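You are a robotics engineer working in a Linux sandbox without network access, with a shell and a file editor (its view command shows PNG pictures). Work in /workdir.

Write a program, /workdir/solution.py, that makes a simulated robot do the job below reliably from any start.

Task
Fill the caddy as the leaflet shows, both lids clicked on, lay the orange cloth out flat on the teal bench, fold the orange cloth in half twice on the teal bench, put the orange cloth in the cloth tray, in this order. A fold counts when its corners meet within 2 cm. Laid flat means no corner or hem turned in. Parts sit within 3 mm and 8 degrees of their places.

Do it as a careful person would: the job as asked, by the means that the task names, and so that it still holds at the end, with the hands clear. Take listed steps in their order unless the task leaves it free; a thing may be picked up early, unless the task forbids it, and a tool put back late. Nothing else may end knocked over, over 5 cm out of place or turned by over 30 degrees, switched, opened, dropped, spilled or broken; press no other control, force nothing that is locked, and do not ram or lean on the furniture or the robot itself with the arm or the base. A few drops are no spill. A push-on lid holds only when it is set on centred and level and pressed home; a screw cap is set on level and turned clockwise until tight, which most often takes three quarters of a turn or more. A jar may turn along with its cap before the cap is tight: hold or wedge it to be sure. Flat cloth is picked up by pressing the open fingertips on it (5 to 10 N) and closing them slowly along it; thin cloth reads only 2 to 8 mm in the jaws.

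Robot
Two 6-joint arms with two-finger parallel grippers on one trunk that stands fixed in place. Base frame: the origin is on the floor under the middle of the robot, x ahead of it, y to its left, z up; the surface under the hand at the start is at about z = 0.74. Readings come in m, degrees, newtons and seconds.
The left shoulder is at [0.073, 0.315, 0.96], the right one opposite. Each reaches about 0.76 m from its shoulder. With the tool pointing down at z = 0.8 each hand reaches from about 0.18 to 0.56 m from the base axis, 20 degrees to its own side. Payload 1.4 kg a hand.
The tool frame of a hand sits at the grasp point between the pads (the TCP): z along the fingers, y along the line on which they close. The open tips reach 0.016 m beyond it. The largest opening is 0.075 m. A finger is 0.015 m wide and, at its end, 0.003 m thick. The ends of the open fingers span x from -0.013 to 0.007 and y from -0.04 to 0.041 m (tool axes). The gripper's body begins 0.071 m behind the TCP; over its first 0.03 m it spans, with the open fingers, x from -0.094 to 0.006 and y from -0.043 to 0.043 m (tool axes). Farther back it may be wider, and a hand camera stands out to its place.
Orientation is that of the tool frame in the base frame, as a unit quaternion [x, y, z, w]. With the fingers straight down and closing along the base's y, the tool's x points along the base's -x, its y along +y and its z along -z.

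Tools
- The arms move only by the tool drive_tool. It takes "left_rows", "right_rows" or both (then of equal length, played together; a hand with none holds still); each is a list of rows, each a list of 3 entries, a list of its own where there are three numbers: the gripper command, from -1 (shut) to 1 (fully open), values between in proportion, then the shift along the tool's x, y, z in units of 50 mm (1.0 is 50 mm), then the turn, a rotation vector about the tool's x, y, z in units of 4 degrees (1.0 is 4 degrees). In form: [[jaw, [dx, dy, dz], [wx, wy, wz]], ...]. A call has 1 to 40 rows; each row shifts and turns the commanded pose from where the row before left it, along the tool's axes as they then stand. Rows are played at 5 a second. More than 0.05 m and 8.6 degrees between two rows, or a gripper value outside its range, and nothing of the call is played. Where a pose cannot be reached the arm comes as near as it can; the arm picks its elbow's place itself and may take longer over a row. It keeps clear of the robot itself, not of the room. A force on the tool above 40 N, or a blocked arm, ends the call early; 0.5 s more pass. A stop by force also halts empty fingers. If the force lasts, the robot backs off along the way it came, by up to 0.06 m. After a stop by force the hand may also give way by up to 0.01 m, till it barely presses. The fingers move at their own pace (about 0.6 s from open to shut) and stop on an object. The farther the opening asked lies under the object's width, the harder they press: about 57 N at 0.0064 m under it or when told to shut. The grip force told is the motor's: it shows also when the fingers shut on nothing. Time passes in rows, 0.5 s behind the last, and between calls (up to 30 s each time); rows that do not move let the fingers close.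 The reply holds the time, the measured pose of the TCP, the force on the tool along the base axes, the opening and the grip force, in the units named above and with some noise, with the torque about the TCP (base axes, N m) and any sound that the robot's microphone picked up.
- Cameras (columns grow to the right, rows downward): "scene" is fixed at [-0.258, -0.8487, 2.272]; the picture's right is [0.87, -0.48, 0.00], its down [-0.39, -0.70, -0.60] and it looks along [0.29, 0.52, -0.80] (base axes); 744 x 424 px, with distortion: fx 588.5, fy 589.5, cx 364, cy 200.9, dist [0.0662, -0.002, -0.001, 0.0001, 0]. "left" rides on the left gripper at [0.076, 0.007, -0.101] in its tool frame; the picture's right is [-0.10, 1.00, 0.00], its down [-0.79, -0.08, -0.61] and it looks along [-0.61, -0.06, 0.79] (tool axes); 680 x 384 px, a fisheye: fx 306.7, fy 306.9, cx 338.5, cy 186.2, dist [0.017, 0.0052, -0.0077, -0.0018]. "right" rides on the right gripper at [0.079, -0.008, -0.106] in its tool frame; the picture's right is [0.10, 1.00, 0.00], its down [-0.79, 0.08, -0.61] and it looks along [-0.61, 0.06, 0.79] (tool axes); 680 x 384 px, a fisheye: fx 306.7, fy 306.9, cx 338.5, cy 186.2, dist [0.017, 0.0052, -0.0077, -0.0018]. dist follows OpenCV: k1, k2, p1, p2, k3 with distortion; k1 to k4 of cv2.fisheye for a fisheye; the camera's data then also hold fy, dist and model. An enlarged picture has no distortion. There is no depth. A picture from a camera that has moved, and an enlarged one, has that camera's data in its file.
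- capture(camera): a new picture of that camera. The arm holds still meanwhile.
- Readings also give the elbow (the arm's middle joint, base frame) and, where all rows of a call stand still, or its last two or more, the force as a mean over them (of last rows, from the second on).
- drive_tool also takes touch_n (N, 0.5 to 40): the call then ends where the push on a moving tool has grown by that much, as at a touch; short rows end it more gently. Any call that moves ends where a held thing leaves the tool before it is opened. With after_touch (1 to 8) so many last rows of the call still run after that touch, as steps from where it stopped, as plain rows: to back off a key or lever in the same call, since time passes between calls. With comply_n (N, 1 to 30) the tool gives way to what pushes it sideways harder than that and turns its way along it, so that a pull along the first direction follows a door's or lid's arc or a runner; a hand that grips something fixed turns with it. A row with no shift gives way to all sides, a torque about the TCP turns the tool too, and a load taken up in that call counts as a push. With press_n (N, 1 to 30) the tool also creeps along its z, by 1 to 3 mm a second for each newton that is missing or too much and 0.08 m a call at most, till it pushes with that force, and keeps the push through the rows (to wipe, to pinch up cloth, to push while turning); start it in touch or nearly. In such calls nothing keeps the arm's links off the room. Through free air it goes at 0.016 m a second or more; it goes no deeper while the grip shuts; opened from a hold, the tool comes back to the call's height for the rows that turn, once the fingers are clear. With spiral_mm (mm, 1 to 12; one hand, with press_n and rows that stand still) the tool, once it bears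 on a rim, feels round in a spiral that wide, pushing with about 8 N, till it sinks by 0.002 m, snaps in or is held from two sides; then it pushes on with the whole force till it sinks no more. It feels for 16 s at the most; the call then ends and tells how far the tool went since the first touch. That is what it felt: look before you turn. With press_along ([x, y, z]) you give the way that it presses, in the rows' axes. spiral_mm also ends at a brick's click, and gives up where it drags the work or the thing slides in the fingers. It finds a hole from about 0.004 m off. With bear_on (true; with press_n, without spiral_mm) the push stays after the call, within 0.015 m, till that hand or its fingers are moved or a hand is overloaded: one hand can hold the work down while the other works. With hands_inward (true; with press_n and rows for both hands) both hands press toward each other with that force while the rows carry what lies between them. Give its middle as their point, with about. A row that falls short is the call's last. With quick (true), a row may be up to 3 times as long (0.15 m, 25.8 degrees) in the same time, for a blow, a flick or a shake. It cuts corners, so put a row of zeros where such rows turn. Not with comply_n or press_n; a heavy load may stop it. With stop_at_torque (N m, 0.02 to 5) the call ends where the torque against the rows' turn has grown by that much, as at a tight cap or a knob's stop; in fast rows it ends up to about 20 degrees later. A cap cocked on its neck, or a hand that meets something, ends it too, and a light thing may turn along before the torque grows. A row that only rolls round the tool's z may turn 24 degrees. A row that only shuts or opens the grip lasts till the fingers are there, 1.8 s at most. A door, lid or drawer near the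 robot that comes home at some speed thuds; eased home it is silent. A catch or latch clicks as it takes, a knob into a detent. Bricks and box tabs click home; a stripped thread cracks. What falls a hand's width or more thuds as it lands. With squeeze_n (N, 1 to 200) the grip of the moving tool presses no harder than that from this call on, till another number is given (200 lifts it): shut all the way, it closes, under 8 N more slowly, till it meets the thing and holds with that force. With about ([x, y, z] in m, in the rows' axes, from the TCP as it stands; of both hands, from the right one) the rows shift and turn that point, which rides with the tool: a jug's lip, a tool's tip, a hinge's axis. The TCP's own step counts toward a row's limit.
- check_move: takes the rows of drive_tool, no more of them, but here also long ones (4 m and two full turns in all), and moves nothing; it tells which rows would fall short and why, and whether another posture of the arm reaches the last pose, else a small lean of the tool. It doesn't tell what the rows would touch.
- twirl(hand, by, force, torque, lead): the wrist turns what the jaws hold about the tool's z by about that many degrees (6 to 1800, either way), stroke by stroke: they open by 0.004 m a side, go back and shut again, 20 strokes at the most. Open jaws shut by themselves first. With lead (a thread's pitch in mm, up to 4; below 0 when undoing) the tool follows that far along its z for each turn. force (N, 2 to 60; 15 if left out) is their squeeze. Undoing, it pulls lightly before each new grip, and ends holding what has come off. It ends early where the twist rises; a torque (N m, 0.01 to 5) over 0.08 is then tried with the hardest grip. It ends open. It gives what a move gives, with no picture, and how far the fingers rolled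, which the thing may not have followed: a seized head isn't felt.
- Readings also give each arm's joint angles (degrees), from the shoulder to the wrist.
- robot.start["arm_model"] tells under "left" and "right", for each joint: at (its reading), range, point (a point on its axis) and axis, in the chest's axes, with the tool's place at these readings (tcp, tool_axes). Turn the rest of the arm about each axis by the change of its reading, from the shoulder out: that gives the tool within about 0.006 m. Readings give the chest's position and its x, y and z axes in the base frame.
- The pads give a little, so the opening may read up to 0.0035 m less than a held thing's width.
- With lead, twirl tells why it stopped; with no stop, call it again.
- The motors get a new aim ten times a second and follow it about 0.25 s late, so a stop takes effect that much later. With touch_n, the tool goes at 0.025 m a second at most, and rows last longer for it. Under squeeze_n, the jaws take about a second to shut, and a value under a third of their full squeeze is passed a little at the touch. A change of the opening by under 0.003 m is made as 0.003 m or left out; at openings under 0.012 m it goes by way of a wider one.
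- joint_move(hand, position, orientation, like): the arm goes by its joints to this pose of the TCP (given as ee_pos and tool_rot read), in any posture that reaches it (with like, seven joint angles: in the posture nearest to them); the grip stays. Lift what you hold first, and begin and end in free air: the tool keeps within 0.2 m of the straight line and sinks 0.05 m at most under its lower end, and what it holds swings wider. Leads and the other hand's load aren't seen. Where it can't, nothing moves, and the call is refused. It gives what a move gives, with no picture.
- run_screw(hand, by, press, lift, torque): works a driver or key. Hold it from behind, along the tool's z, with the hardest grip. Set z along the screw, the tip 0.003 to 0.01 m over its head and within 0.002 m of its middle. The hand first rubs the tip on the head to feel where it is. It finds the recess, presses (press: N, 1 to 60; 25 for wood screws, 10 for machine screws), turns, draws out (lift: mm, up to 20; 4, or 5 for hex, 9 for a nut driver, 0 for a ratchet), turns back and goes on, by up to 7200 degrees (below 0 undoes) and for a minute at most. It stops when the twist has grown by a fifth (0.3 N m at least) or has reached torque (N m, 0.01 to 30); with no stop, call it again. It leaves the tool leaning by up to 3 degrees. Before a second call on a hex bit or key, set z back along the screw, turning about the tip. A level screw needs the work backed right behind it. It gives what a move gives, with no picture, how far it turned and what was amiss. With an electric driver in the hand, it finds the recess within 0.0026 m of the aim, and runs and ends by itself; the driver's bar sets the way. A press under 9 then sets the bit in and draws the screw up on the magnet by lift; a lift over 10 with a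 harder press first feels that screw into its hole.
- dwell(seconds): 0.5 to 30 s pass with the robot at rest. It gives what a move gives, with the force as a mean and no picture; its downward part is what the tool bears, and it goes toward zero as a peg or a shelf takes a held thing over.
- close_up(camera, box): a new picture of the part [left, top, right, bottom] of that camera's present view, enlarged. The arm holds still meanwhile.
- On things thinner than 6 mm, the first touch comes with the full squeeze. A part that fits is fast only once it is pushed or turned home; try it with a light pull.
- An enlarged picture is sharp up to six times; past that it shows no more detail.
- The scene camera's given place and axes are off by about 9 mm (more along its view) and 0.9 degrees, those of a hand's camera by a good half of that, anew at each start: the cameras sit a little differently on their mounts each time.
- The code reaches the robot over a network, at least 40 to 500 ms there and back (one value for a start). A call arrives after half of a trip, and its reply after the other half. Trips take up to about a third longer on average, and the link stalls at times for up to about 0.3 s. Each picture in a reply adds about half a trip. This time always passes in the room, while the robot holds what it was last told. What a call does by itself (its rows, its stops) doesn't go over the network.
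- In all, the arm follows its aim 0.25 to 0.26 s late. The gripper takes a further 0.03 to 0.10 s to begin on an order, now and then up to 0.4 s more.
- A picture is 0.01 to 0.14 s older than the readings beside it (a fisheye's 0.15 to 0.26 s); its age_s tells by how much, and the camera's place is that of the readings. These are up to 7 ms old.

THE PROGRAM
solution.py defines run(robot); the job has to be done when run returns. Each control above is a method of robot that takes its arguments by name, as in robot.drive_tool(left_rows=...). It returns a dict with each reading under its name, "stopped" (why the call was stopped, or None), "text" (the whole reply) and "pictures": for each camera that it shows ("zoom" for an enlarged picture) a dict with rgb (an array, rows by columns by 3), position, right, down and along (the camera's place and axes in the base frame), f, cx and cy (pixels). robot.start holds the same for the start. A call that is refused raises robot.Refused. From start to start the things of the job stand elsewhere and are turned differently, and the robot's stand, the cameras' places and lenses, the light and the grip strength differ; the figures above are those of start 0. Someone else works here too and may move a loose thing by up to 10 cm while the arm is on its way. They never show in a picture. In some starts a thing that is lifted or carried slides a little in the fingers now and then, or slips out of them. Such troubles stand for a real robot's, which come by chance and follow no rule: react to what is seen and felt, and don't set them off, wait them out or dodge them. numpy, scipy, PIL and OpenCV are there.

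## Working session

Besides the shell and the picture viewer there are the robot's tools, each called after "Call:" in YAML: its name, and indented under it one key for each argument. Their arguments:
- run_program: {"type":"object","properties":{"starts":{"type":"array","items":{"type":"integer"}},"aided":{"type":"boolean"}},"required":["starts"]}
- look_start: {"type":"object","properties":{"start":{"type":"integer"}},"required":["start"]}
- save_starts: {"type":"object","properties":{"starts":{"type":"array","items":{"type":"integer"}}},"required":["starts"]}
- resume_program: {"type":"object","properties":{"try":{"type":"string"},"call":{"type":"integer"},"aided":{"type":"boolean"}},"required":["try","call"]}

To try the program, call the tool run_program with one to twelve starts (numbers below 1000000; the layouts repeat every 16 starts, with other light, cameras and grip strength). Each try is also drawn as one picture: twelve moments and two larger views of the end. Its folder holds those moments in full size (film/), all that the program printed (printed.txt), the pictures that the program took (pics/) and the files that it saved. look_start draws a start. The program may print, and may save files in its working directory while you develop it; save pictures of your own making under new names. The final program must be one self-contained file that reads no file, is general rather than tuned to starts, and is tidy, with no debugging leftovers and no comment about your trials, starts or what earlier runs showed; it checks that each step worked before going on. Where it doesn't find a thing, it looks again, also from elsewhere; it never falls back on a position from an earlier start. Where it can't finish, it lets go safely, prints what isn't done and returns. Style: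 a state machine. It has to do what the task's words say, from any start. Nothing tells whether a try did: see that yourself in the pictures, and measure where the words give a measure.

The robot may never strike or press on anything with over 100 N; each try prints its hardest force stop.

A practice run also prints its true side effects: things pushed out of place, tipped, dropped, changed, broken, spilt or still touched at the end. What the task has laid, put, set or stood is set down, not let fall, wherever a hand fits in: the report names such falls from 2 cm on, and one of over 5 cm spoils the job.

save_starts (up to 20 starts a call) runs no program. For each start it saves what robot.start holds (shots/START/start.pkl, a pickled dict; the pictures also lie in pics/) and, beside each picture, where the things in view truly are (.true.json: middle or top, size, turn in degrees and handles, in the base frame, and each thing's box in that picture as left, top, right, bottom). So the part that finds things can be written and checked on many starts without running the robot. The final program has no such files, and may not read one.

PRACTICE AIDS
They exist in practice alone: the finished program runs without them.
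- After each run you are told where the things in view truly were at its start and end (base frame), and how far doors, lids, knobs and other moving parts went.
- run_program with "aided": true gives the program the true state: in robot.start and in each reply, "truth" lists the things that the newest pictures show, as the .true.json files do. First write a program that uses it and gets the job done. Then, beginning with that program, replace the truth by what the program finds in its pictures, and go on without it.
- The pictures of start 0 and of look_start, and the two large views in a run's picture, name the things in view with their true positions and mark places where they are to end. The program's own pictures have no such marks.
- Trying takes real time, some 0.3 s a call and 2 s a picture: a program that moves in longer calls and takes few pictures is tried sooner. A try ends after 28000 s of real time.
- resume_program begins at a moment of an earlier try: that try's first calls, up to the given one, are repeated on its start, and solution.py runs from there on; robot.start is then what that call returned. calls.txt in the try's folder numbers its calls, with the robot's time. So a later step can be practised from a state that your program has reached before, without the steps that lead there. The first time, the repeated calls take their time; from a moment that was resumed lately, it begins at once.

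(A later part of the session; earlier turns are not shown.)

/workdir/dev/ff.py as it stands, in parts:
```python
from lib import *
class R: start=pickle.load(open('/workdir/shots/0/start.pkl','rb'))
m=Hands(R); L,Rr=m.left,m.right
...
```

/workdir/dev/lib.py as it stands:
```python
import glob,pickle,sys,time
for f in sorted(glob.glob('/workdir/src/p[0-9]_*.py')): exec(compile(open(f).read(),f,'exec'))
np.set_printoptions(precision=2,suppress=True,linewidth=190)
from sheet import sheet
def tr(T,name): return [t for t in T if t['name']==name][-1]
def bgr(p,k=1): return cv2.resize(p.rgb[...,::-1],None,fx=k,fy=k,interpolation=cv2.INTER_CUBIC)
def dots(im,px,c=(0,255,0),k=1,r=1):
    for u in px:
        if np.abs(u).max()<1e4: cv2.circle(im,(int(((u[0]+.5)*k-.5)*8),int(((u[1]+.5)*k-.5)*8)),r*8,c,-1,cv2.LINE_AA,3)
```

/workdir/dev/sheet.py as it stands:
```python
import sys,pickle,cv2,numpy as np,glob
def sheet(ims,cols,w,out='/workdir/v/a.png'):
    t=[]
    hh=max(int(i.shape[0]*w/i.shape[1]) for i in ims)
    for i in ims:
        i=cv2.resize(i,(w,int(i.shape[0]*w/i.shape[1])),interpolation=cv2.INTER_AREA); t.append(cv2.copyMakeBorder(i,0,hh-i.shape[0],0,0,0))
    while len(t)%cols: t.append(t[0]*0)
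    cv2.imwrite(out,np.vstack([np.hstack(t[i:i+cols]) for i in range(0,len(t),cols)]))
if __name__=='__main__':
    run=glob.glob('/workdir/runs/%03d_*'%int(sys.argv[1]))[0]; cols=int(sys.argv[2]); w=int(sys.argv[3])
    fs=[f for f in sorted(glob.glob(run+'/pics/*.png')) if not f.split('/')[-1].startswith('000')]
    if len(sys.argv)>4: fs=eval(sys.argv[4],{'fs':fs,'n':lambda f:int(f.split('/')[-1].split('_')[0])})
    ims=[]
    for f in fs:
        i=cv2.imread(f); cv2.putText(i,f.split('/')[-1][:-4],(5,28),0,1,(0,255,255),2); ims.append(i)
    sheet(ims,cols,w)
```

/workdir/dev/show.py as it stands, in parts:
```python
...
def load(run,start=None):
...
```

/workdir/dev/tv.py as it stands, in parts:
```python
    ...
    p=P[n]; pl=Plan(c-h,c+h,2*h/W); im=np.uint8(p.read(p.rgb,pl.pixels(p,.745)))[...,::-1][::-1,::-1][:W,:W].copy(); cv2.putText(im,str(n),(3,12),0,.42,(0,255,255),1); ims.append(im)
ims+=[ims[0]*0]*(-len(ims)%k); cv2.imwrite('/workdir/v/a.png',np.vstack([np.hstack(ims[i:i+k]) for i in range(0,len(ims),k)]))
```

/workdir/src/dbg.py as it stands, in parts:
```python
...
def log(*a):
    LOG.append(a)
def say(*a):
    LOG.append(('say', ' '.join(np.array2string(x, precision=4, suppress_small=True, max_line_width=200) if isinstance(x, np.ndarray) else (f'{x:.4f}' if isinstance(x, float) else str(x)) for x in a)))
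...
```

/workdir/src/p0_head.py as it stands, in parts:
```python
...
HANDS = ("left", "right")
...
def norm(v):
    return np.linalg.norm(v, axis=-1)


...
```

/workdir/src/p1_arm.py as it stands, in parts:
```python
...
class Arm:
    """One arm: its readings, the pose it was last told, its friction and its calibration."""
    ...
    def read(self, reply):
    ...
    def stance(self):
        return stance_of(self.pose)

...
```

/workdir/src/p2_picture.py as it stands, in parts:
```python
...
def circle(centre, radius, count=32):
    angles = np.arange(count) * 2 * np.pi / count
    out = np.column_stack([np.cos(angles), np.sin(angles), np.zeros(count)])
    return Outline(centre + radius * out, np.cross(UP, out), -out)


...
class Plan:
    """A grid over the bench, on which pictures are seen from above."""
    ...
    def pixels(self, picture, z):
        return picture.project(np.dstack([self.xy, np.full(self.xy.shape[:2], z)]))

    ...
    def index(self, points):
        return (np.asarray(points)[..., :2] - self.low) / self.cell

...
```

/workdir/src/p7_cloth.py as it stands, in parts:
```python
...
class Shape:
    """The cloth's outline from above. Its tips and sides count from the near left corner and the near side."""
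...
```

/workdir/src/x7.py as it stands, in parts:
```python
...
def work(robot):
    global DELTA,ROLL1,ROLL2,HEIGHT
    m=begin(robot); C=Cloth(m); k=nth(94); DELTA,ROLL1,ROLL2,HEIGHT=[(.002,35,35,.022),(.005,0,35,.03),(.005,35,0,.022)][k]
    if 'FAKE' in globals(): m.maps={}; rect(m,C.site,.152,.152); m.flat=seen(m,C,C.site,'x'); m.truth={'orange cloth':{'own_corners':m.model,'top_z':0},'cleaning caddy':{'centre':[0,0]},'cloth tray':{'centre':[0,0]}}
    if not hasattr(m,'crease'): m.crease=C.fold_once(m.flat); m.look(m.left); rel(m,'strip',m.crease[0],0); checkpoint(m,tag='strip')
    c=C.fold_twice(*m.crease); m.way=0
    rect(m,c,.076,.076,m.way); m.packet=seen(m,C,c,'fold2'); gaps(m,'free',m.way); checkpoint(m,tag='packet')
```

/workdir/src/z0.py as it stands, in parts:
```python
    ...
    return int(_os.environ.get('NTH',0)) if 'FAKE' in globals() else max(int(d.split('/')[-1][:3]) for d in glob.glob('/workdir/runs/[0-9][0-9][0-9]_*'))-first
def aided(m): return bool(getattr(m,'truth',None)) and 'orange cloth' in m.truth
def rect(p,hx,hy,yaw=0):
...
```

```bash
cd /workdir; cat > dev/sum.sh <<'E'
for d in $(ls -d /workdir/runs/$1_start* | sort -t t -k3 -n); do echo "== ${d##*/}"; grep -E "${G:-^see|TROU|EXC}" $d/say.txt | sed -E "${SED:-s/ at \[[^]]*\]//; s/ span \[[^]]*\]//; s/see cloth //}" | cut -c1-${W:-170}; done
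E
bash dev/sum.sh 097
```

```text
== 097_start1
38 A0.31 U0.699 len [165, 256, 126, 170] open 0.31 top 70
62 A0.83 U0.196 len [257, 270, 285, 320] open 0.80 top 41
78 A0.96 U0.072 len [311, 304, 289, 303] open 0.93 top 25
94 A0.96 U0.071 len [301, 297, 297, 312] open 0.94 top 19
110 A1.00 U0.033 len [305, 304, 302, 310] open 0.97 top 13
see packet 146 A0.26 U0.752 len [156, 153, 151, 159] open 0.27 top 21 MAX 20 xy 17 [[-4, 7, 2], [1, -10, 13], [3, -4, 17], [0, 7, 1]]
see tray 164 A0.28 U0.729 len [166, 157, 166, 160] open 0.27 top 21 MAX 35 xy 34 [[-3, 14, 7], [-1, -17, 14], [4, -14, 16], [0, 17, 5]]
== 097_start2
40 A0.30 U0.710 len [193, 236, 94, 188] open 0.31 top 65
68 A0.85 U0.235 len [241, 284, 290, 316] open 0.83 top 29
84 A0.93 U0.112 len [274, 307, 286, 309] open 0.91 top 16
100 A0.93 U0.113 len [275, 309, 286, 310] open 0.91 top 16
TROUBLE spread_cloth 111 Trouble('the cloth is not in the fingers') pinch 
121 A0.87 U0.162 len [285, 308, 258, 293] open 0.87 top 21
143 A0.86 U0.192 len [284, 306, 248, 298] open 0.84 top 24
159 A0.93 U0.102 len [278, 308, 280, 310] open 0.90 top 16
175 A0.94 U0.112 len [284, 311, 276, 308] open 0.90 top 16
191 A0.94 U0.102 len [277, 308, 287, 308] open 0.90 top 16
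TROUBLE spread_cloth 200 Trouble('the cloth is not in the fingers') pinch 
208 A0.88 U0.139 len [262, 281, 295, 304] open 0.85 top 18
231 A0.80 U0.212 len [239, 270, 294, 286] open 0.78 top 29
247 A0.91 U0.098 len [277, 306, 276, 305] open 0.90 top 15
263 A0.92 U0.121 len [271, 308, 285, 304] open 0.90 top 15
279 A0.93 U0.103 len [280, 307, 278, 310] open 0.90 top 15
300 A0.88 U0.131 len [282, 302, 265, 294] open 0.86 top 19
316 A0.92 U0.117 len [283, 311, 274, 305] open 0.89 top 17
332 A0.92 U0.112 len [282, 305, 273, 308] open 0.88 top 20
348 A0.95 U0.089 len [286, 309, 282, 309] open 0.91 top 16
364 A0.94 U0.099 len [283, 310, 280, 309] open 0.90 top 16
380 A0.94 U0.095 len [281, 309, 280, 309] open 0.91 top 16
TROUBLE spread_cloth 391 Trouble('the cloth is not in the fingers') pinch 
399 A0.89 U0.121 len [268, 290, 290, 303] open 0.86 top 16
423 A0.82 U0.192 len [237, 286, 294, 292] open 0.79 top 24
439 A0.91 U0.118 len [270, 306, 280, 306] open 0.89 top 14
455 A0.93 U0.105 len [278, 310, 281, 311] open 0.91 top 15
479 A0.90 U0.145 len [282, 304, 266, 311] open 0.88 top 16
495 A0.92 U0.108 len [281, 306, 275, 309] open 0.89 top 16
511 A0.92 U0.112 len [281, 309, 274, 308] open 0.89 top 16
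526 A0.93 U0.107 len [282, 309, 278, 311] open 0.91 top 16
TROUBLE spread_cloth 535 Trouble('the cloth is not in the fingers') pinch 
543 A0.87 U0.144 len [262, 287, 290, 296] open 0.85 top 20
569 A0.74 U0.271 len [239, 281, 245, 279] open 0.71 top 33
585 A0.85 U0.161 len [259, 301, 283, 276] open 0.81 top 20
601 A0.91 U0.112 len [275, 310, 275, 303] open 0.90 top 15
622 A0.85 U0.226 len [283, 311, 241, 295] open 0.83 top 24
638 A0.91 U0.124 len [285, 305, 269, 307] open 0.89 top 16
654 A0.93 U0.120 len [280, 311, 274, 309] open 0.90 top 16
670 A0.93 U0.101 len [279, 310, 279, 310] open 0.91 top 16
== 097_start3
38 A0.32 U0.913 len [246, 317, 27, 280] open 0.33 top 55
62 A0.70 U0.409 len [267, 299, 177, 300] open 0.68 top 44
79 A0.72 U0.325 len [231, 301, 204, 302] open 0.72 top 26
94 A0.74 U0.329 len [230, 310, 208, 308] open 0.72 top 18
118 A0.99 U0.083 len [310, 293, 305, 307] open 0.95 top 23
135 A0.98 U0.150 len [314, 291, 292, 312] open 0.95 top 19
151 A0.98 U0.122 len [320, 309, 281, 303] open 0.96 top 17
176 A0.85 U0.156 len [257, 293, 273, 300] open 0.85 top 22
192 A0.92 U0.109 len [277, 294, 278, 311] open 0.89 top 20
209 A0.95 U0.091 len [281, 301, 286, 308] open 0.92 top 25
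224 A0.99 U0.053 len [307, 305, 291, 307] open 0.96 top 27
see packet 258 A0.28 U0.729 len [159, 170, 145, 177] open 0.29 top 17 MAX 45 xy 45 [[-22, 0, 1], [14, 4, 3], [23, 6, 1], [-14, -10, 11]]
TROUBLE inspect_packet 258 Trouble("the cloth's corners do not meet") g 
265 A0.29 U0.721 len [159, 170, 148, 180] open 0.29 top 17
TROUBLE spread_cloth 274 Trouble('the cloth is not in the fingers') pinch 
282 A0.28 U0.728 len [157, 164, 150, 178] open 0.29 top 20
306 A0.26 U0.751 len [131, 193, 199, 144] open 0.27 top 37
333 A0.33 U0.677 len [222, 170, 165, 156] open 0.36 top 60
358 A0.42 U0.589 len [279, 181, 211, 159] open 0.41 top 35
TROUBLE spread_cloth 369 Trouble('the cloth is not in the fingers') pinch 
377 A0.42 U0.590 len [302, 198, 183, 162] open 0.41 top 39
403 A0.52 U0.487 len [179, 283, 160, 278] open 0.53 top 40
424 A0.94 U0.134 len [287, 298, 310, 313] open 0.89 top 30
441 A0.93 U0.116 len [300, 307, 306, 279] open 0.89 top 28
458 A1.01 U0.053 len [315, 298, 301, 314] open 0.97 top 27
474 A1.02 U0.076 len [312, 306, 302, 315] open 0.98 top 23
491 A1.02 U0.057 len [311, 303, 308, 315] open 0.98 top 23
507 A1.02 U0.060 len [308, 308, 306, 315] open 0.97 top 18
see packet 543 A0.27 U0.740 len [160, 155, 153, 169] open 0.28 top 21 MAX 49 xy 44 [[13, 16, 1], [-1, 5, 6], [-2, 2, 4], [-9, -22, 21]]
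see tray 562 A0.26 U0.748 len [159, 151, 148, 172] open 0.27 top 35 MAX 57 xy 54 [[11, 19, 5], [0, 7, 6], [-3, 6, 5], [-7, -32, 23]]
== 097_start4
36 A0.30 U0.708 len [194, 218, 88, 199] open 0.31 top 66
63 A0.89 U0.159 len [259, 303, 280, 308] open 0.86 top 34
80 A0.91 U0.108 len [272, 304, 284, 304] open 0.90 top 16
96 A0.93 U0.134 len [268, 307, 288, 309] open 0.90 top 18
111 A0.93 U0.121 len [272, 308, 286, 309] open 0.90 top 17
126 A0.93 U0.115 len [272, 307, 284, 307] open 0.90 top 17
141 A0.92 U0.112 len [274, 308, 282, 305] open 0.90 top 16
157 A0.92 U0.104 len [274, 306, 281, 305] open 0.90 top 16
171 A0.92 U0.106 len [276, 309, 278, 303] open 0.90 top 16
187 A0.92 U0.107 len [276, 309, 279, 303] open 0.90 top 16
202 A0.92 U0.107 len [277, 309, 276, 303] open 0.90 top 16
217 A0.92 U0.105 len [276, 309, 276, 303] open 0.89 top 16
233 A0.92 U0.109 len [277, 310, 276, 303] open 0.89 top 16
249 A0.92 U0.118 len [277, 311, 274, 304] open 0.89 top 16
264 A0.92 U0.120 len [276, 312, 275, 303] open 0.89 top 16
280 A0.91 U0.114 len [275, 310, 275, 303] open 0.90 top 16
296 A0.91 U0.125 len [276, 312, 273, 304] open 0.90 top 16
311 A0.92 U0.126 len [275, 313, 273, 304] open 0.89 top 16
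325 A0.91 U0.119 len [275, 310, 274, 304] open 0.89 top 16
349 A0.87 U0.163 len [281, 311, 261, 292] open 0.85 top 24
364 A0.94 U0.103 len [277, 306, 289, 309] open 0.91 top 16
380 A0.93 U0.133 len [267, 307, 291, 308] open 0.91 top 16
TROUBLE spread_cloth 390 Trouble('the cloth is not in the fingers') pinch 
398 A0.86 U0.155 len [269, 286, 288, 284] open 0.83 top 18
421 A0.81 U0.200 len [260, 281, 295, 263] open 0.80 top 31
437 A0.91 U0.103 len [276, 302, 282, 302] open 0.89 top 16
453 A0.94 U0.141 len [269, 303, 293, 313] open 0.92 top 18
469 A0.93 U0.141 len [267, 302, 291, 311] open 0.91 top 17
483 A0.94 U0.132 len [269, 307, 292, 310] open 0.92 top 17
498 A0.94 U0.129 len [271, 306, 290, 311] open 0.91 top 17
514 A0.94 U0.132 len [269, 308, 292, 310] open 0.92 top 17
529 A0.94 U0.129 len [270, 306, 291, 310] open 0.92 top 17
545 A0.94 U0.124 len [271, 305, 290, 310] open 0.92 top 17
561 A0.94 U0.121 len [271, 307, 290, 308] open 0.92 top 17
577 A0.94 U0.118 len [272, 307, 288, 309] open 0.92 top 17
593 A0.94 U0.121 len [272, 307, 290, 310] open 0.92 top 16
== 097_start5
42 A0.36 U0.654 len [214, 247, 95, 220] open 0.35 top 55
66 A0.85 U0.296 len [232, 286, 293, 330] open 0.79 top 56
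83 A0.88 U0.226 len [256, 309, 287, 302] open 0.82 top 48
100 A0.89 U0.189 len [253, 306, 286, 312] open 0.85 top 32
125 A0.97 U0.154 len [321, 306, 271, 311] open 0.95 top 23
141 A1.00 U0.075 len [314, 305, 291, 313] open 0.97 top 20
158 A1.02 U0.027 len [311, 308, 303, 308] open 0.99 top 8
174 A1.02 U0.033 len [313, 308, 302, 308] open 0.98 top 7
TROUBLE fold_again 197 Trouble('the upper half of the cloth has not turned over cleanly') fold_again 
TROUBLE inspect_cloth 203 Trouble('a move was stopped: out of reach') see 
TROUBLE inspect_cloth 210 Trouble('a move was stopped: out of reach') see 
TROUBLE inspect_cloth 215 Trouble('a move was stopped: stopped in row 5 (left hand): the arm was blocked (arm near the other arm); the commanded pose is now the measured 
226 A0.28 U0.734 len [133, 268, 260, 101] open 0.32 top 24
TROUBLE spread_cloth 235 Trouble('the cloth is not in the fingers') pinch 
243 A0.28 U0.726 len [119, 246, 248, 111] open 0.30 top 26
TROUBLE spread_cloth 252 Trouble('the cloth is not in the fingers') pinch 
260 A0.28 U0.732 len [141, 201, 225, 137] open 0.29 top 28
284 A0.27 U0.738 len [118, 237, 269, 133] open 0.28 top 44
312 A0.26 U0.745 len [141, 199, 200, 124] open 0.28 top 32
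334 A0.30 U0.710 len [214, 158, 124, 249] open 0.30 top 38
362 A0.71 U0.559 len [268, 341, 325, 150] open 0.66 top 46
378 A0.98 U0.094 len [314, 307, 289, 306] open 0.94 top 14
395 A0.96 U0.079 len [314, 297, 289, 297] open 0.93 top 16
412 A1.01 U0.058 len [316, 308, 304, 300] open 0.97 top 9
428 A1.02 U0.054 len [313, 307, 303, 306] open 0.99 top 9
see packet 462 A0.27 U0.741 len [152, 152, 169, 168] open 0.28 top 30 MAX 47 xy 47 [[6, 6, 1], [16, 2, 1], [-16, 19, 1], [-6, -27, 0]]
see tray 483 A0.26 U0.746 len [154, 148, 163, 164] open 0.27 top 30 MAX 19 xy 19 [[-3, 9, 5], [5, 9, 5], [-2, -9, 8], [-1, -10, 5]]
== 097_start6
38 A0.32 U0.687 len [204, 212, 99, 216] open 0.33 top 55
61 A0.85 U0.211 len [245, 289, 283, 310] open 0.84 top 19
77 A0.90 U0.113 len [276, 292, 281, 305] open 0.87 top 22
93 A0.92 U0.093 len [279, 307, 280, 299] open 0.90 top 19
109 A0.92 U0.104 len [275, 307, 281, 306] open 0.91 top 15
132 A0.93 U0.148 len [307, 307, 262, 301] open 0.92 top 21
148 A0.99 U0.120 len [319, 306, 281, 309] open 0.97 top 12
164 A1.01 U0.051 len [314, 306, 298, 306] open 0.99 top 7
TROUBLE fold_again 185 Trouble('the upper half of the cloth has not turned over cleanly') fold_again 
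TROUBLE inspect_cloth 189 Trouble('a move was stopped: stopped in row 1 (left hand): the arm was blocked (arm near the other arm); the commanded pose is now the measured 
TROUBLE inspect_cloth 197 Trouble('a move was stopped: out of reach') see 
TROUBLE inspect_cloth 207 Trouble('a move was stopped: out of reach') see 
TROUBLE inspect_cloth 215 Trouble('a move was stopped: out of reach') see 
TROUBLE inspect_cloth 219 Trouble('a move was stopped: out of reach') see 
TROUBLE inspect_cloth 223 Trouble('a move was stopped: out of reach') see 
TROUBLE inspect_cloth 227 Trouble('a move was stopped: out of reach') see 
TROUBLE inspect_cloth 235 Trouble('a move was stopped: out of reach') see 
TROUBLE inspect_cloth 245 Trouble('a move was stopped: out of reach') see 
TROUBLE inspect_cloth 255 Trouble('a move was stopped: out of reach') see 
TROUBLE inspect_cloth 265 Trouble('a move was stopped: out of reach') see 
TROUBLE inspect_cloth 275 Trouble('a move was stopped: out of reach') see 
== 097_start7
38 A0.35 U0.660 len [190, 236, 137, 196] open 0.34 top 57
61 A0.63 U0.381 len [248, 259, 185, 293] open 0.61 top 43
85 A0.57 U0.435 len [250, 181, 245, 261] open 0.56 top 42
TROUBLE spread_cloth 96 Trouble('the cloth is not in the fingers') swing 
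106 A0.21 U0.797 len [199, 154, 157, 77] open 0.21 top 59
129 A0.40 U0.898 len [249, 273, 293, 30] open 0.38 top 53
TROUBLE spread_cloth 138 Trouble('the cloth is not in the fingers') pinch 
146 A0.39 U0.902 len [258, 264, 282, 28] open 0.37 top 53
TROUBLE spread_cloth 157 Trouble('the cloth is not in the fingers') pinch 
165 A0.38 U0.894 len [249, 265, 288, 30] open 0.37 top 54
TROUBLE spread_cloth 174 Trouble('the cloth is not in the fingers') pinch 
182 A0.38 U0.881 len [247, 256, 285, 34] open 0.36 top 54
TROUBLE spread_cloth 192 Trouble('the cloth is not in the fingers') pinch 
200 A0.39 U0.893 len [252, 250, 290, 31] open 0.37 top 53
TROUBLE spread_cloth 209 Trouble('the cloth is not in the fingers') pinch 
217 A0.39 U0.900 len [253, 253, 292, 29] open 0.37 top 53
TROUBLE spread_cloth 226 Trouble('the cloth is not in the fingers') pinch 
234 A0.39 U0.914 len [254, 256, 298, 26] open 0.37 top 53
TROUBLE spread_cloth 243 Trouble('the cloth is not in the fingers') pinch 
251 A0.39 U0.894 len [251, 251, 289, 31] open 0.36 top 53
TROUBLE spread_cloth 262 Trouble('the cloth is not in the fingers') pinch 
270 A0.39 U0.888 len [251, 252, 290, 32] open 0.37 top 53
== 097_start8
42 A0.29 U0.718 len [188, 222, 77, 215] open 0.31 top 65
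70 A0.86 U0.220 len [315, 266, 246, 316] open 0.85 top 30
86 A0.98 U0.082 len [303, 302, 302, 309] open 0.96 top 13
100 A1.02 U0.046 len [310, 301, 305, 316] open 0.99 top 7
see packet 136 A0.26 U0.747 len [154, 151, 160, 161] open 0.27 top 25 MAX 34 xy 32 [[4, 9, 1], [12, -6, 12], [-16, 10, 1], [0, -12, 1]]
see tray 152 A0.26 U0.755 len [151, 155, 151, 157] open 0.26 top 30 MAX 21 xy 21 [[4, 9, 6], [11, -2, 13], [-10, -3, 8], [-4, -3, 5]]
== 097_start9
40 A0.29 U0.715 len [191, 227, 92, 193] open 0.30 top 65
66 A0.77 U0.354 len [282, 301, 199, 308] open 0.74 top 33
82 A0.79 U0.313 len [291, 290, 215, 312] open 0.76 top 32
98 A0.80 U0.214 len [269, 258, 250, 318] open 0.78 top 27
114 A0.88 U0.132 len [268, 297, 272, 308] open 0.87 top 14
138 A0.83 U0.211 len [285, 297, 238, 301] open 0.82 top 25
154 A0.91 U0.138 len [287, 307, 265, 304] open 0.88 top 18
170 A0.92 U0.113 len [277, 311, 276, 308] open 0.90 top 12
186 A0.92 U0.118 len [278, 310, 273, 307] open 0.90 top 13
209 A0.89 U0.139 len [261, 297, 287, 303] open 0.85 top 17
225 A0.92 U0.142 len [267, 311, 284, 305] open 0.89 top 14
241 A0.91 U0.125 len [268, 307, 283, 305] open 0.89 top 16
257 A0.92 U0.124 len [271, 309, 280, 306] open 0.88 top 14
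279 A0.91 U0.134 len [284, 310, 268, 297] open 0.88 top 17
295 A0.92 U0.115 len [279, 309, 274, 306] open 0.89 top 16
311 A0.92 U0.108 len [274, 307, 280, 307] open 0.89 top 14
333 A0.87 U0.176 len [249, 295, 287, 303] open 0.84 top 20
349 A0.92 U0.126 len [269, 308, 283, 303] open 0.89 top 15
365 A0.92 U0.100 len [280, 304, 274, 305] open 0.89 top 17
380 A0.93 U0.104 len [280, 310, 278, 308] open 0.90 top 15
TROUBLE spread_cloth 390 Trouble('the cloth is not in the fingers') swing 
400 A0.23 U0.784 len [227, 173, 155, 85] open 0.23 top 48
425 A0.35 U0.657 len [218, 191, 175, 165] open 0.35 top 42
450 A0.89 U0.187 len [285, 308, 251, 307] open 0.86 top 19
466 A0.87 U0.137 len [281, 297, 260, 302] open 0.85 top 19
482 A0.88 U0.165 len [280, 294, 259, 310] open 0.85 top 18
508 A0.83 U0.183 len [255, 296, 268, 287] open 0.79 top 21
524 A0.88 U0.166 len [280, 288, 262, 314] open 0.86 top 16
540 A0.88 U0.165 len [283, 284, 262, 314] open 0.86 top 21
562 A0.87 U0.207 len [293, 296, 246, 310] open 0.85 top 16
578 A0.89 U0.164 len [285, 303, 257, 308] open 0.86 top 15
594 A0.87 U0.167 len [277, 285, 262, 315] open 0.84 top 25
609 A0.92 U0.154 len [287, 306, 264, 312] open 0.88 top 28
631 A0.91 U0.102 len [275, 285, 298, 306] open 0.88 top 29
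647 A1.02 U0.042 len [310, 302, 305, 311] open 0.98 top 13
663 A1.01 U0.046 len [309, 301, 305, 310] open 0.98 top 15
TROUBLE fold_again 686 Trouble('the upper half of the cloth has not turned over cleanly') fold_again 
TROUBLE inspect_cloth 690 Trouble('a move was stopped: stopped in row 3 (left hand): the arm was blocked (arm near the other arm); the commanded pose is now the measured 
697 A0.31 U0.703 len [160, 157, 172, 218] open 0.31 top 28
724 A0.33 U0.683 len [244, 125, 256, 120] open 0.30 top 44
== 097_start13
36 A0.30 U0.713 len [197, 230, 73, 211] open 0.31 top 69
58 A0.48 U0.530 len [203, 206, 176, 310] open 0.48 top 47
81 A0.90 U0.181 len [303, 292, 258, 315] open 0.87 top 34
97 A0.99 U0.069 len [312, 307, 290, 308] open 0.96 top 16
111 A1.00 U0.048 len [296, 304, 308, 311] open 0.98 top 9
127 A1.00 U0.052 len [305, 307, 305, 302] open 0.98 top 9
143 A1.00 U0.047 len [305, 307, 305, 303] open 0.98 top 9
159 A1.00 U0.052 len [305, 307, 305, 303] open 0.98 top 9
175 A1.00 U0.046 len [304, 308, 307, 302] open 0.98 top 9
191 A1.00 U0.053 len [306, 308, 304, 302] open 0.98 top 9
207 A1.00 U0.043 len [305, 308, 306, 301] open 0.97 top 9
223 A1.00 U0.043 len [305, 307, 306, 302] open 0.97 top 9
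239 A1.00 U0.049 len [305, 308, 306, 302] open 0.97 top 9
255 A1.00 U0.042 len [305, 307, 305, 302] open 0.97 top 9
271 A1.00 U0.048 len [306, 307, 305, 302] open 0.97 top 9
287 A1.00 U0.048 len [305, 308, 305, 301] open 0.97 top 9
301 A1.00 U0.057 len [306, 307, 306, 301] open 0.97 top 9
316 A1.00 U0.049 len [306, 308, 306, 300] open 0.98 top 9
330 A1.00 U0.047 len [307, 308, 306, 300] open 0.98 top 9
345 A1.00 U0.050 len [308, 308, 303, 300] open 0.98 top 9
see packet 380 A0.26 U0.746 len [156, 158, 155, 161] open 0.27 top 17 MAX 18 xy 18 [[-5, -5, 1], [3, 7, 1], [6, 7, 1], [-4, -8, 1]]
see tray 399 A0.26 U0.753 len [150, 156, 150, 162] open 0.26 top 21 MAX 10 xy 10 [[-4, -2, 6], [2, 2, 5], [6, 2, 7], [-3, -2, 5]]
```

```bash
cd /workdir; for s in 1 3 5 6 8 9 13; do echo "== $s"; grep -A9 "fold_once" runs/097_start$s/say.txt | grep -E "pinch|far|drop" | cut -c1-175; done
```

```text
== 1
  pinch 121 l -90/-1/1 w1.8 [438, 29, 741] r -90/12/1 w1.8 [443, -251, 740]
  drop 124 l -90/0/0 w1.8 [356, 46, 751]
  far 129 held [-1, -142, 14] -91/0/0 seen [140, 152] [[139, 152, 3], [134, -152, 1], [132, -160, 1], [141, 154, 1]]
  far 133 held [66, 119, 24] 61/16/-35 seen [193, 72] [[138, 152, 3], [190, 62, 6], [194, 68, 9], [141, 154, 1]]
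  far 135 held [32, 149, 23] 77/1/-35 seen [165, 128] [[137, 154, 2], [163, 122, 9], [166, 128, 12], [141, 154, 1]]
  drop 136 r 88/-1/-35 w1.8 [362, 54, 758]
== 3
  pinch 233 l -91/-0/-1 w1.8 [425, 122, 741] r -90/12/-1 w2.2 [426, -151, 739]
  drop 236 l -90/0/-0 w1.8 [356, 140, 751]
  far 241 held [-1, -139, 10] -90/0/-0 seen [160, 151] [[122, 151, 1], [158, 153, 5], [144, -154, 18], [116, -155, 1]]
  far 245 held [66, 115, 25] 61/24/-35 seen [201, 57] [[122, 151, 1], [158, 153, 5], [207, 57, 1], [167, 56, 11]]
  far 247 held [42, 146, 24] 74/16/-35 seen [188, 120] [[122, 151, 1], [157, 154, 5], [194, 119, 1], [154, 111, 10]]
  drop 248 r 85/5/-34 w2.0 [369, 153, 763]
  pinch 518 l -91/-0/0 w1.8 [438, 138, 741] r -91/-1/0 w1.8 [433, -142, 739]
  drop 521 l -90/1/0 w1.8 [357, 144, 750]
  far 526 held [-1, -142, 13] -91/-0/1 seen [139, 147] [[131, -160, 5], [139, 149, 6], [132, 152, 9], [107, -135, 1]]
  far 530 held [67, 116, 24] 60/25/-35 seen [185, 91] [[192, 90, 1], [137, 152, 8], [132, 153, 9], [155, 56, 19]]
  far 532 held [50, 146, 21] 71/20/-35 seen [173, 135] [[179, 136, 1], [135, 156, 8], [133, 153, 6], [147, 99, 18]]
  drop 533 r 82/9/-34 w1.8 [377, 160, 766]
== 5
  pinch 185 l -91/0/1 w1.6 [437, 137, 741] r -90/-0/-0 w1.6 [428, -144, 740]
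  drop 188 l -90/1/0 w1.6 [356, 145, 750]
  far 193 held [0, -141, 12] -90/-0/0 seen [134, 161] [[136, 163, 1], [152, -146, 8], [115, -169, 2], [123, 132, 1]]
  far 197 held [65, 119, 27] 61/25/-35 seen [174, 91] [[136, 163, 1], [186, 55, 14], [181, 88, 1], [123, 132, 1]]
  pinch 437 l -91/0/1 w1.6 [432, 135, 740] r -91/0/-0 w2.4 [423, -148, 739]
  drop 440 l -90/0/-0 w1.6 [355, 147, 750]
  far 445 held [-1, -143, 11] -90/-0/-0 seen [139, 159] [[139, 161, 1], [153, -149, 7], [118, -169, 4], [124, 132, 0]]
  far 449 held [66, 120, 28] 61/25/-35 seen [190, 64] [[139, 161, 1], [199, 59, 1], [180, 95, 1], [124, 132, 0]]
  far 451 held [32, 151, 26] 78/13/-36 seen [171, 130] [[136, 166, 1], [178, 127, 1], [150, 156, 2], [124, 133, 0]]
  drop 452 r 90/1/-35 w2.4 [353, 157, 763]
== 6
  pinch 173 l -90/-0/1 w2.2 [458, 138, 741] r -90/0/-0 w1.8 [453, -144, 738]
  drop 176 l -90/0/1 w2.2 [355, 142, 755]
  far 181 held [1, -141, 17] -91/-4/1 seen [119, 147] [[132, 149, 32], [154, -147, 1], [113, -171, 1], [135, 143, 10]]
  far 185 held [67, 120, 24] 61/17/-35 seen [177, 92] [[133, 149, 32], [187, 39, 17], [184, 87, 1], [135, 143, 10]]
== 8
  pinch 111 l -92/-0/1 w1.8 [438, 118, 741] r -92/-0/-0 w1.8 [422, -164, 738]
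  drop 114 l -90/0/-0 w1.8 [336, 96, 751]
  far 119 held [1, -143, 13] -90/-0/1 seen [137, 162] [[138, 164, 1], [150, -145, 1], [110, -169, 9], [133, 144, 1]]
  far 123 held [67, 116, 24] 61/13/-35 seen [191, 58] [[138, 164, 1], [195, 52, 11], [181, 87, 1], [133, 144, 1]]
  far 125 held [28, 151, 22] 80/0/-35 seen [164, 128] [[138, 164, 1], [169, 125, 11], [143, 146, 1], [133, 144, 1]]
  drop 126 r 90/-1/-35 w1.8 [338, 105, 758]
== 9
  pinch 672 l -89/0/0 w1.8 [447, 245, 740] r -77/0/0 w1.8 [453, -39, 740]
  drop 677 l -90/0/0 w1.8 [355, 246, 752]
  far 682 held [0, -141, 15] -78/-9/1 seen [139, 154] [[124, 161, 3], [116, -125, 1], [131, -158, 6], [141, 155, 7]]
  far 686 held [63, 117, 20] 68/32/-35 seen [175, 93] [[125, 160, 2], [155, 34, 14], [188, 92, 1], [141, 153, 6]]
== 13
  pinch 355 l -90/-0/1 w1.8 [421, 139, 742] r -90/-0/1 w1.8 [421, -140, 739]
  drop 358 l -90/1/1 w1.8 [343, 147, 752]
  far 363 held [-3, -141, 11] -90/-3/1 seen [139, 148] [[141, 150, 5], [131, -161, 11], [130, -165, 1], [139, 148, 4]]
  far 367 held [66, 120, 25] 61/21/-36 seen [185, 87] [[140, 150, 5], [192, 82, 1], [195, 82, 1], [139, 148, 4]]
  far 369 held [49, 151, 30] 71/14/-36 seen [173, 136] [[138, 153, 1], [178, 133, 1], [182, 135, 1], [139, 149, 1]]
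  drop 370 r 84/4/-35 w1.8 [356, 158, 761]
```

```bash
cd /workdir/dev; cat > f1.py <<'E'
from show import *
import sys
run=int(sys.argv[1])
for s in sys.argv[2:]:
    LOG=pickle.load(open(f'/workdir/runs/{run:03d}_start{s}/log.pkl','rb')); last=None
    for i,e in enumerate(LOG):
        if e[0]=='see': last=e
        if e[0]=='say' and 'checkpoint' in e[1] and 'fold_once' in e[1]:
            c=last[5]; d=c-c.mean(0); c=c[np.argsort(np.arctan2(d[:,1],d[:,0]))]  # near right, far right, far left, near left
            sh=Shape(last[3]); p=[x[1] for x in LOG[i:] if x[0]=='say' and 'pinch' in x[1]][0]
            print(s,last[1],'true mids L',((c[2]+c[3])/2*1e3).round()[:2],'R',((c[0]+c[1])/2*1e3).round()[:2],'seen',(sh.middles[[3,1],:2]*1e3).round().tolist(),'\n    ',(c*1e3).round().astype(int).tolist(),p[7:])
E
python3 f1.py 97 1 3 5 6 8 9 13; python3 - <<'E'
import pickle
LOG=pickle.load(open('/workdir/runs/097_start8/log.pkl','rb'))
for e in LOG:
    if e[0]=='call' and 100<e[1]<116:
        r=e[4]; print(e[1],e[2],len(e[3].get('left_rows',e[3].get('right_rows',[]))),[round(x*1e3) for x in r['left_ee_pos']],[round(x*1e3) for x in r['right_ee_pos']],r['left_width'],r['right_width'],r['left_force'],r['right_force'],r['stopped'])
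E
```

```text
1 110 true mids L [438.  31.] R [ 440. -263.] seen [[439.0, 40.0], [441.0, -263.0]] 
     [[282, -265, 746], [598, -261, 741], [593, 20, 741], [283, 41, 747]]  121 l -90/-1/1 w1.8 [438, 29, 741] r -90/12/1 w1.8 [443, -251, 740]
3 224 true mids L [435. 139.] R [ 433. -165.] seen [[433.0, 137.0], [432.0, -162.0]] 
     [[288, -170, 750], [577, -160, 767], [591, 143, 744], [279, 134, 741]]  233 l -91/-0/-1 w1.8 [425, 122, 741] r -90/12/-1 w2.2 [426, -151, 739]
3 507 true mids L [443. 151.] R [ 444. -148.] seen [[442.0, 151.0], [436.0, -156.0]] 
     [[298, -135, 758], [590, -162, 747], [597, 149, 743], [288, 152, 741]]  518 l -91/-0/0 w1.8 [438, 138, 741] r -91/-1/0 w1.8 [433, -142, 739]
5 174 true mids L [437. 155.] R [ 435. -160.] seen [[437.0, 151.0], [434.0, -156.0]] 
     [[278, -161, 741], [591, -158, 745], [592, 152, 741], [281, 158, 742]]  185 l -91/0/1 w1.6 [437, 137, 741] r -90/-0/-0 w1.6 [428, -144, 740]
5 428 true mids L [441. 143.] R [ 431. -164.] seen [[433.0, 148.0], [429.0, -160.0]] 
     [[274, -165, 741], [588, -163, 748], [594, 144, 741], [288, 142, 749]]  437 l -91/0/1 w1.6 [432, 135, 740] r -91/0/-0 w2.4 [423, -148, 739]
6 164 true mids L [460. 155.] R [ 464. -159.] seen [[458.0, 151.0], [459.0, -155.0]] 
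     [[307, -165, 741], [621, -152, 741], [618, 158, 745], [302, 152, 741]]  173 l -90/-0/1 w2.2 [458, 138, 741] r -90/0/-0 w1.8 [453, -144, 738]
8 100 true mids L [442. 132.] R [ 427. -179.] seen [[441.0, 130.0], [428.0, -177.0]] 
     [[273, -178, 741], [581, -181, 741], [597, 127, 741], [286, 137, 741]]  111 l -92/-0/1 w1.8 [438, 118, 741] r -92/-0/-0 w1.8 [422, -164, 738]
9 663 true mids L [450. 260.] R [457. -39.] seen [[451.0, 257.0], [456.0, -50.0]] 
     [[307, -27, 750], [608, -50, 748], [608, 263, 746], [292, 258, 741]]  672 l -89/0/0 w1.8 [447, 245, 740] r -77/0/0 w1.8 [453, -39, 740]
13 345 true mids L [419. 150.] R [ 419. -159.] seen [[424.0, 152.0], [423.0, -154.0]] 
     [[262, -162, 741], [576, -156, 749], [571, 152, 741], [266, 149, 741]]  355 l -90/-0/1 w1.8 [421, 139, 742] r -90/-0/1 w1.8 [421, -140, 739]
101 drive_tool 28 [432, 120, 860] [414, -165, 862] 0.0 0.0 [-3.8, 1.6, -1.0] [-0.5, -0.4, 1.2] None
102 drive_tool 3 [429, 120, 819] [413, -164, 821] 0.0496 0.0503 [-0.2, -0.3, 0.0] [0.0, 0.1, 1.1] None
103 drive_tool 8 [434, 118, 772] [415, -165, 770] 0.0496 0.0503 [0.9, -1.0, 2.1] [0.8, -0.7, 1.6] None
104 drive_tool 2 [430, 119, 769] [414, -164, 770] 0.0496 0.0503 [2.4, -1.8, -1.6] [-0.9, 0.6, 1.3] None
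105 drive_tool 2 [433, 119, 770] [414, -165, 770] 0.0496 0.0503 [-4.6, 2.5, -0.4] [0.6, 0.4, -2.2] None
106 drive_tool 6 [432, 118, 760] [413, -165, 759] 0.0496 0.0503 [1.2, 0.1, 2.0] [-0.3, 0.5, 1.1] None
107 drive_tool 3 [431, 118, 757] [410, -166, 755] 0.0496 0.0503 [-0.5, 0.6, 7.2] [0.0, 0.6, 6.4] None
108 drive_tool 11 [432, 119, 758] [411, -165, 755] 0.012 0.0078 [0.6, -0.1, 3.2] [-0.6, -0.7, 3.4] stopped in row 9 (left hand): the held thing left the tool; the commanded pose is now the measured one
109 drive_tool 3 [432, 118, 757] [411, -165, 755] 0.0083 0.0078 [0.7, -0.7, 4.2] [0.4, 0.2, 1.3] None
110 drive_tool 4 [432, 119, 757] [411, -165, 755] 0.0018 0.0018 [-0.5, -0.3, 5.5] [0.5, 1.3, 1.2] None
111 drive_tool 2 [432, 119, 757] [411, -165, 755] 0.0018 0.0018 [0.8, -0.2, 6.0] [-0.3, 0.5, 2.0] None
112 drive_tool 27 [561, 100, 919] [570, -187, 933] 0.0018 0.0018 [1.3, -1.6, -0.6] [1.5, 1.0, -1.4] None
113 drive_tool 40 [339, 97, 770] [335, -191, 773] 0.0018 0.0018 [3.8, -3.5, -1.3] [3.3, -0.6, -2.2] None
114 drive_tool 3 [330, 97, 767] [326, -190, 770] 0.0018 0.0018 [3.5, -2.8, -1.1] [3.6, 0.2, -2.1] None
115 drive_tool 4 [330, 97, 767] [327, -191, 770] 0.0405 0.0018 [-0.1, 1.1, 0.4] [3.0, 0.6, -0.5] None
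```

```bash
cd /workdir/dev; cat lib.py | head -20; cat > f2.py <<'E'
from show import *
import sys,re
st0=pickle.load(open('/workdir/shots/0/start.pkl','rb'))
def true_c(r):
    return np.array([t for t in r['truth'] if t['name']=='orange cloth'][0]['own_corners'])
for a in sys.argv[1:]:
    run,s=map(int,a.split(':'))
    LOG=pickle.load(open(f'/workdir/runs/{run:03d}_start{s}/log.pkl','rb')); calls={e[1]:e for e in LOG if e[0]=='call'}
    st=pickle.load(open(f'/workdir/shots/{s%16}/start.pkl','rb')); arms=[Arm(n,st) for n in HANDS]
    for i,e in enumerate(LOG):
        if e[0]=='see': last=e
        if e[0]=='look': state=e[6]
        if e[0]=='say' and 'checkpoint' in e[1] and 'fold_once' in e[1]:
            c=last[5]; d=c-c.mean(0); o=np.argsort(np.arctan2(d[:,1],d[:,0])); c=c[o]  # near right, far right, far left, near left
            p=[x[1] for x in LOG[i:] if x[0]=='say' and 'pinch' in x[1]][0]; n=int(p.split()[1])
            f=[x[1] for x in LOG[i:] if x[0]=='say' and ' far ' in x[1]]
            if not f: continue
            after=np.array(eval(f[0][f[0].index('[['):]))[o]
            for k,arm in enumerate(arms):
                arm.errors=state[19*k+6:19*k+19]; rolls=[]; first=max(j for j in range(n-8,n) if calls[j][4].get('left_width',0)>.045)
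                for j in (first-1,first,n):
                    arm.read(calls[j][4]); rolls.append(arm.stance.roll); tip=arm.stance.tip
                near,far=((3,2),(0,1))[k]; mid=(c[near]+c[far])/2; off=(mid-tip)[0]*1e3
                h=np.array([1,142*(1-2*k),0]); L=[norm(after[j]-h) for j in (near,far)]
                print(a,arm.name[0],'rolls',np.round(rolls,2),'z %.1f'%(tip[2]*1e3-740),'pinch nearer by %.0f'%off,'crease nearer by %.0f'%((L[1]-L[0])/2),'=> asym %.0f'%((L[1]-L[0])/2-off),'F',calls[first][4][arm.name+'_force'],'T',calls[first][4][arm.name+'_torque'],'w',arm.width)
E
python3 f2.py 97:1 97:3 97:5 97:6 97:8 97:9 97:13
```

```text
import glob,pickle,sys,time
for f in sorted(glob.glob('/workdir/src/p[0-9]_*.py')): exec(compile(open(f).read(),f,'exec'))
np.set_printoptions(precision=2,suppress=True,linewidth=190)
from sheet import sheet
def tr(T,name): return [t for t in T if t['name']==name][-1]
def bgr(p,k=1): return cv2.resize(p.rgb[...,::-1],None,fx=k,fy=k,interpolation=cv2.INTER_CUBIC)
def dots(im,px,c=(0,255,0),k=1,r=1):
    for u in px:
        if np.abs(u).max()<1e4: cv2.circle(im,(int(((u[0]+.5)*k-.5)*8),int(((u[1]+.5)*k-.5)*8)),r*8,c,-1,cv2.LINE_AA,3)
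97:1 l rolls [-0.38 -0.5   0.78] z 0.6 pinch nearer by 0 crease nearer by -1 => asym -1 F [-2.0, 0.5, 7.9] T [0.01, -0.11, -0.07] w 0.0018
97:1 r rolls [0.28 0.18 1.31] z -0.3 pinch nearer by -3 crease nearer by 1 => asym 3 F [-0.3, 0.4, 7.0] T [0.01, 0.02, 0.04] w 0.0018
97:3 l rolls [-0.04 -0.19 -0.92] z 1.3 pinch nearer by 10 crease nearer by 18 => asym 8 F [-4.7, 2.9, 7.0] T [-0.08, -0.05, 0.0] w 0.0018
97:3 r rolls [ 0.14  0.   -0.55] z -1.4 pinch nearer by 7 crease nearer by 14 => asym 7 F [-0.6, -0.1, 7.2] T [0.0, 0.1, -0.04] w 0.0022
97:3 l rolls [0.3 0.1 0.4] z 1.3 pinch nearer by 5 crease nearer by 3 => asym -1 F [1.7, -1.2, 8.0] T [-0.01, 0.22, -0.02] w 0.0018
97:3 r rolls [0.32 0.03 0.47] z -1.1 pinch nearer by 11 crease nearer by 13 => asym 1 F [0.7, 0.8, 8.7] T [-0.04, 0.12, -0.06] w 0.0018
97:5 l rolls [-0.03 -0.11  1.1 ] z 1.1 pinch nearer by -1 crease nearer by 7 => asym 8 F [-0.4, -0.9, 9.5] T [0.03, -0.06, -0.07] w 0.0016
97:5 r rolls [ 0.23  0.11 -0.32] z 0.5 pinch nearer by 7 crease nearer by 17 => asym 10 F [0.1, 0.6, 7.0] T [-0.03, 0.02, -0.05] w 0.0016
97:5 l rolls [0.67 0.27 0.64] z 0.3 pinch nearer by 9 crease nearer by 8 => asym -2 F [0.3, -0.8, 8.6] T [0.07, 0.13, -0.01] w 0.0016
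97:5 r rolls [ 0.41  0.07 -0.34] z -0.9 pinch nearer by 8 crease nearer by 16 => asym 8 F [0.4, 0.2, 6.9] T [-0.03, -0.03, 0.03] w 0.0024
97:6 l rolls [0.14 0.13 1.12] z 1.2 pinch nearer by 1 crease nearer by 0 => asym -1 F [0.2, -0.8, 8.6] T [-0.06, -0.01, 0.0] w 0.0022
97:6 r rolls [ 0.29 -0.1  -0.3 ] z -1.8 pinch nearer by 10 crease nearer by 19 => asym 8 F [-0.4, 0.7, 7.1] T [-0.06, 0.0, -0.01] w 0.0018
97:8 l rolls [0.35 0.15 0.52] z 0.9 pinch nearer by 4 crease nearer by 3 => asym -1 F [-0.5, 0.6, 7.2] T [-0.01, -0.03, -0.06] w 0.0018
97:8 r rolls [ 0.05 -0.27 -0.22] z -1.9 pinch nearer by 6 crease nearer by 18 => asym 13 F [0.0, 0.6, 6.4] T [-0.08, -0.06, 0.0] w 0.0018
97:9 l rolls [ 0.16 -0.08  0.28] z -0.2 pinch nearer by 2 crease nearer by 8 => asym 6 F [-0.5, -2.4, 7.9] T [0.02, 0.06, -0.05] w 0.0018
97:9 r rolls [0.63 0.23 0.16] z -0.1 pinch nearer by 4 crease nearer by 7 => asym 3 F [-0.9, 2.0, 7.3] T [-0.09, 0.14, 0.01] w 0.0018
97:13 l rolls [0.23 0.22 0.57] z 1.9 pinch nearer by -3 crease nearer by 1 => asym 4 F [-0.5, -0.3, 9.2] T [-0.02, -0.15, -0.01] w 0.0018
97:13 r rolls [ 0.2  -0.03  0.79] z -1.4 pinch nearer by -2 crease nearer by 0 => asym 3 F [0.9, 0.5, 8.1] T [-0.02, -0.12, 0.0] w 0.0018
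```

```bash
cd /workdir/dev; cat > fv2.py <<'E'
"""fv2.py RUN px cols START:i,j,k ... : top views at the i-th see"""
from show import *
import sys,os
run=int(sys.argv[1]); W=int(sys.argv[2]); k=int(sys.argv[3]); ims=[]
for a in sys.argv[4:]:
    s,which=(a.split(':')+[''])[:2]; LOG,calls,P=load(run,s); E=[e for e in LOG if e[0]=='see']
    for j in (eval('['+which+']') if which else range(len(E))):
        if j>=len(E): continue
        e=E[j]; n=e[1]; c=(e[4].min(0)+e[4].max(0))/2; h=.19 if np.ptp(e[4],axis=0).max()>.24 else .13; pl=Plan(c-h,c+h,2*h/W); ps=[P[q] for q in range(n-4,n+1) if q in P and P[q].tool.p[2]>.88]
        vs=[p.read(p.rgb,pl.pixels(p,.742)) for p in ps]; w=[p.read(p.clear,pl.pixels(p,.742))>.99 for p in ps]; im=vs[0]
        for i,v in zip(vs[1:],w[1:]): im=np.where(v[...,None],i,im)
        im=np.uint8(im)[...,::-1].copy()
        for i,q in enumerate(e[5]): u=pl.index(q); cv2.circle(im,(int(u[1]),int(u[0])),3,[(255,0,0),(0,255,0),(0,0,0),(255,255,255)][i],1)
        im=im[::-1,::-1][:W,:W].copy(); cv2.putText(im,f'{s}/{j} {n}',(3,12),0,.42,(0,255,255),1); ims.append(im)
    del LOG,calls,P
ims+=[ims[0]*0]*(-len(ims)%k); cv2.imwrite('/workdir/v/a.png',np.vstack([np.hstack(ims[i:i+k]) for i in range(0,len(ims),k)]))
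E
python3 fv2.py 97 200 7 2:1,2,3,4,5,6,7 6:1,2,3,4,5,6,7 7:0,1,2,3,4,5,6 9:1,2,3,4,5,6,7 3:1,2,3,4,6,7,10 13:1,2,3,4,10 5:1,2
```

```text
(no output)
```

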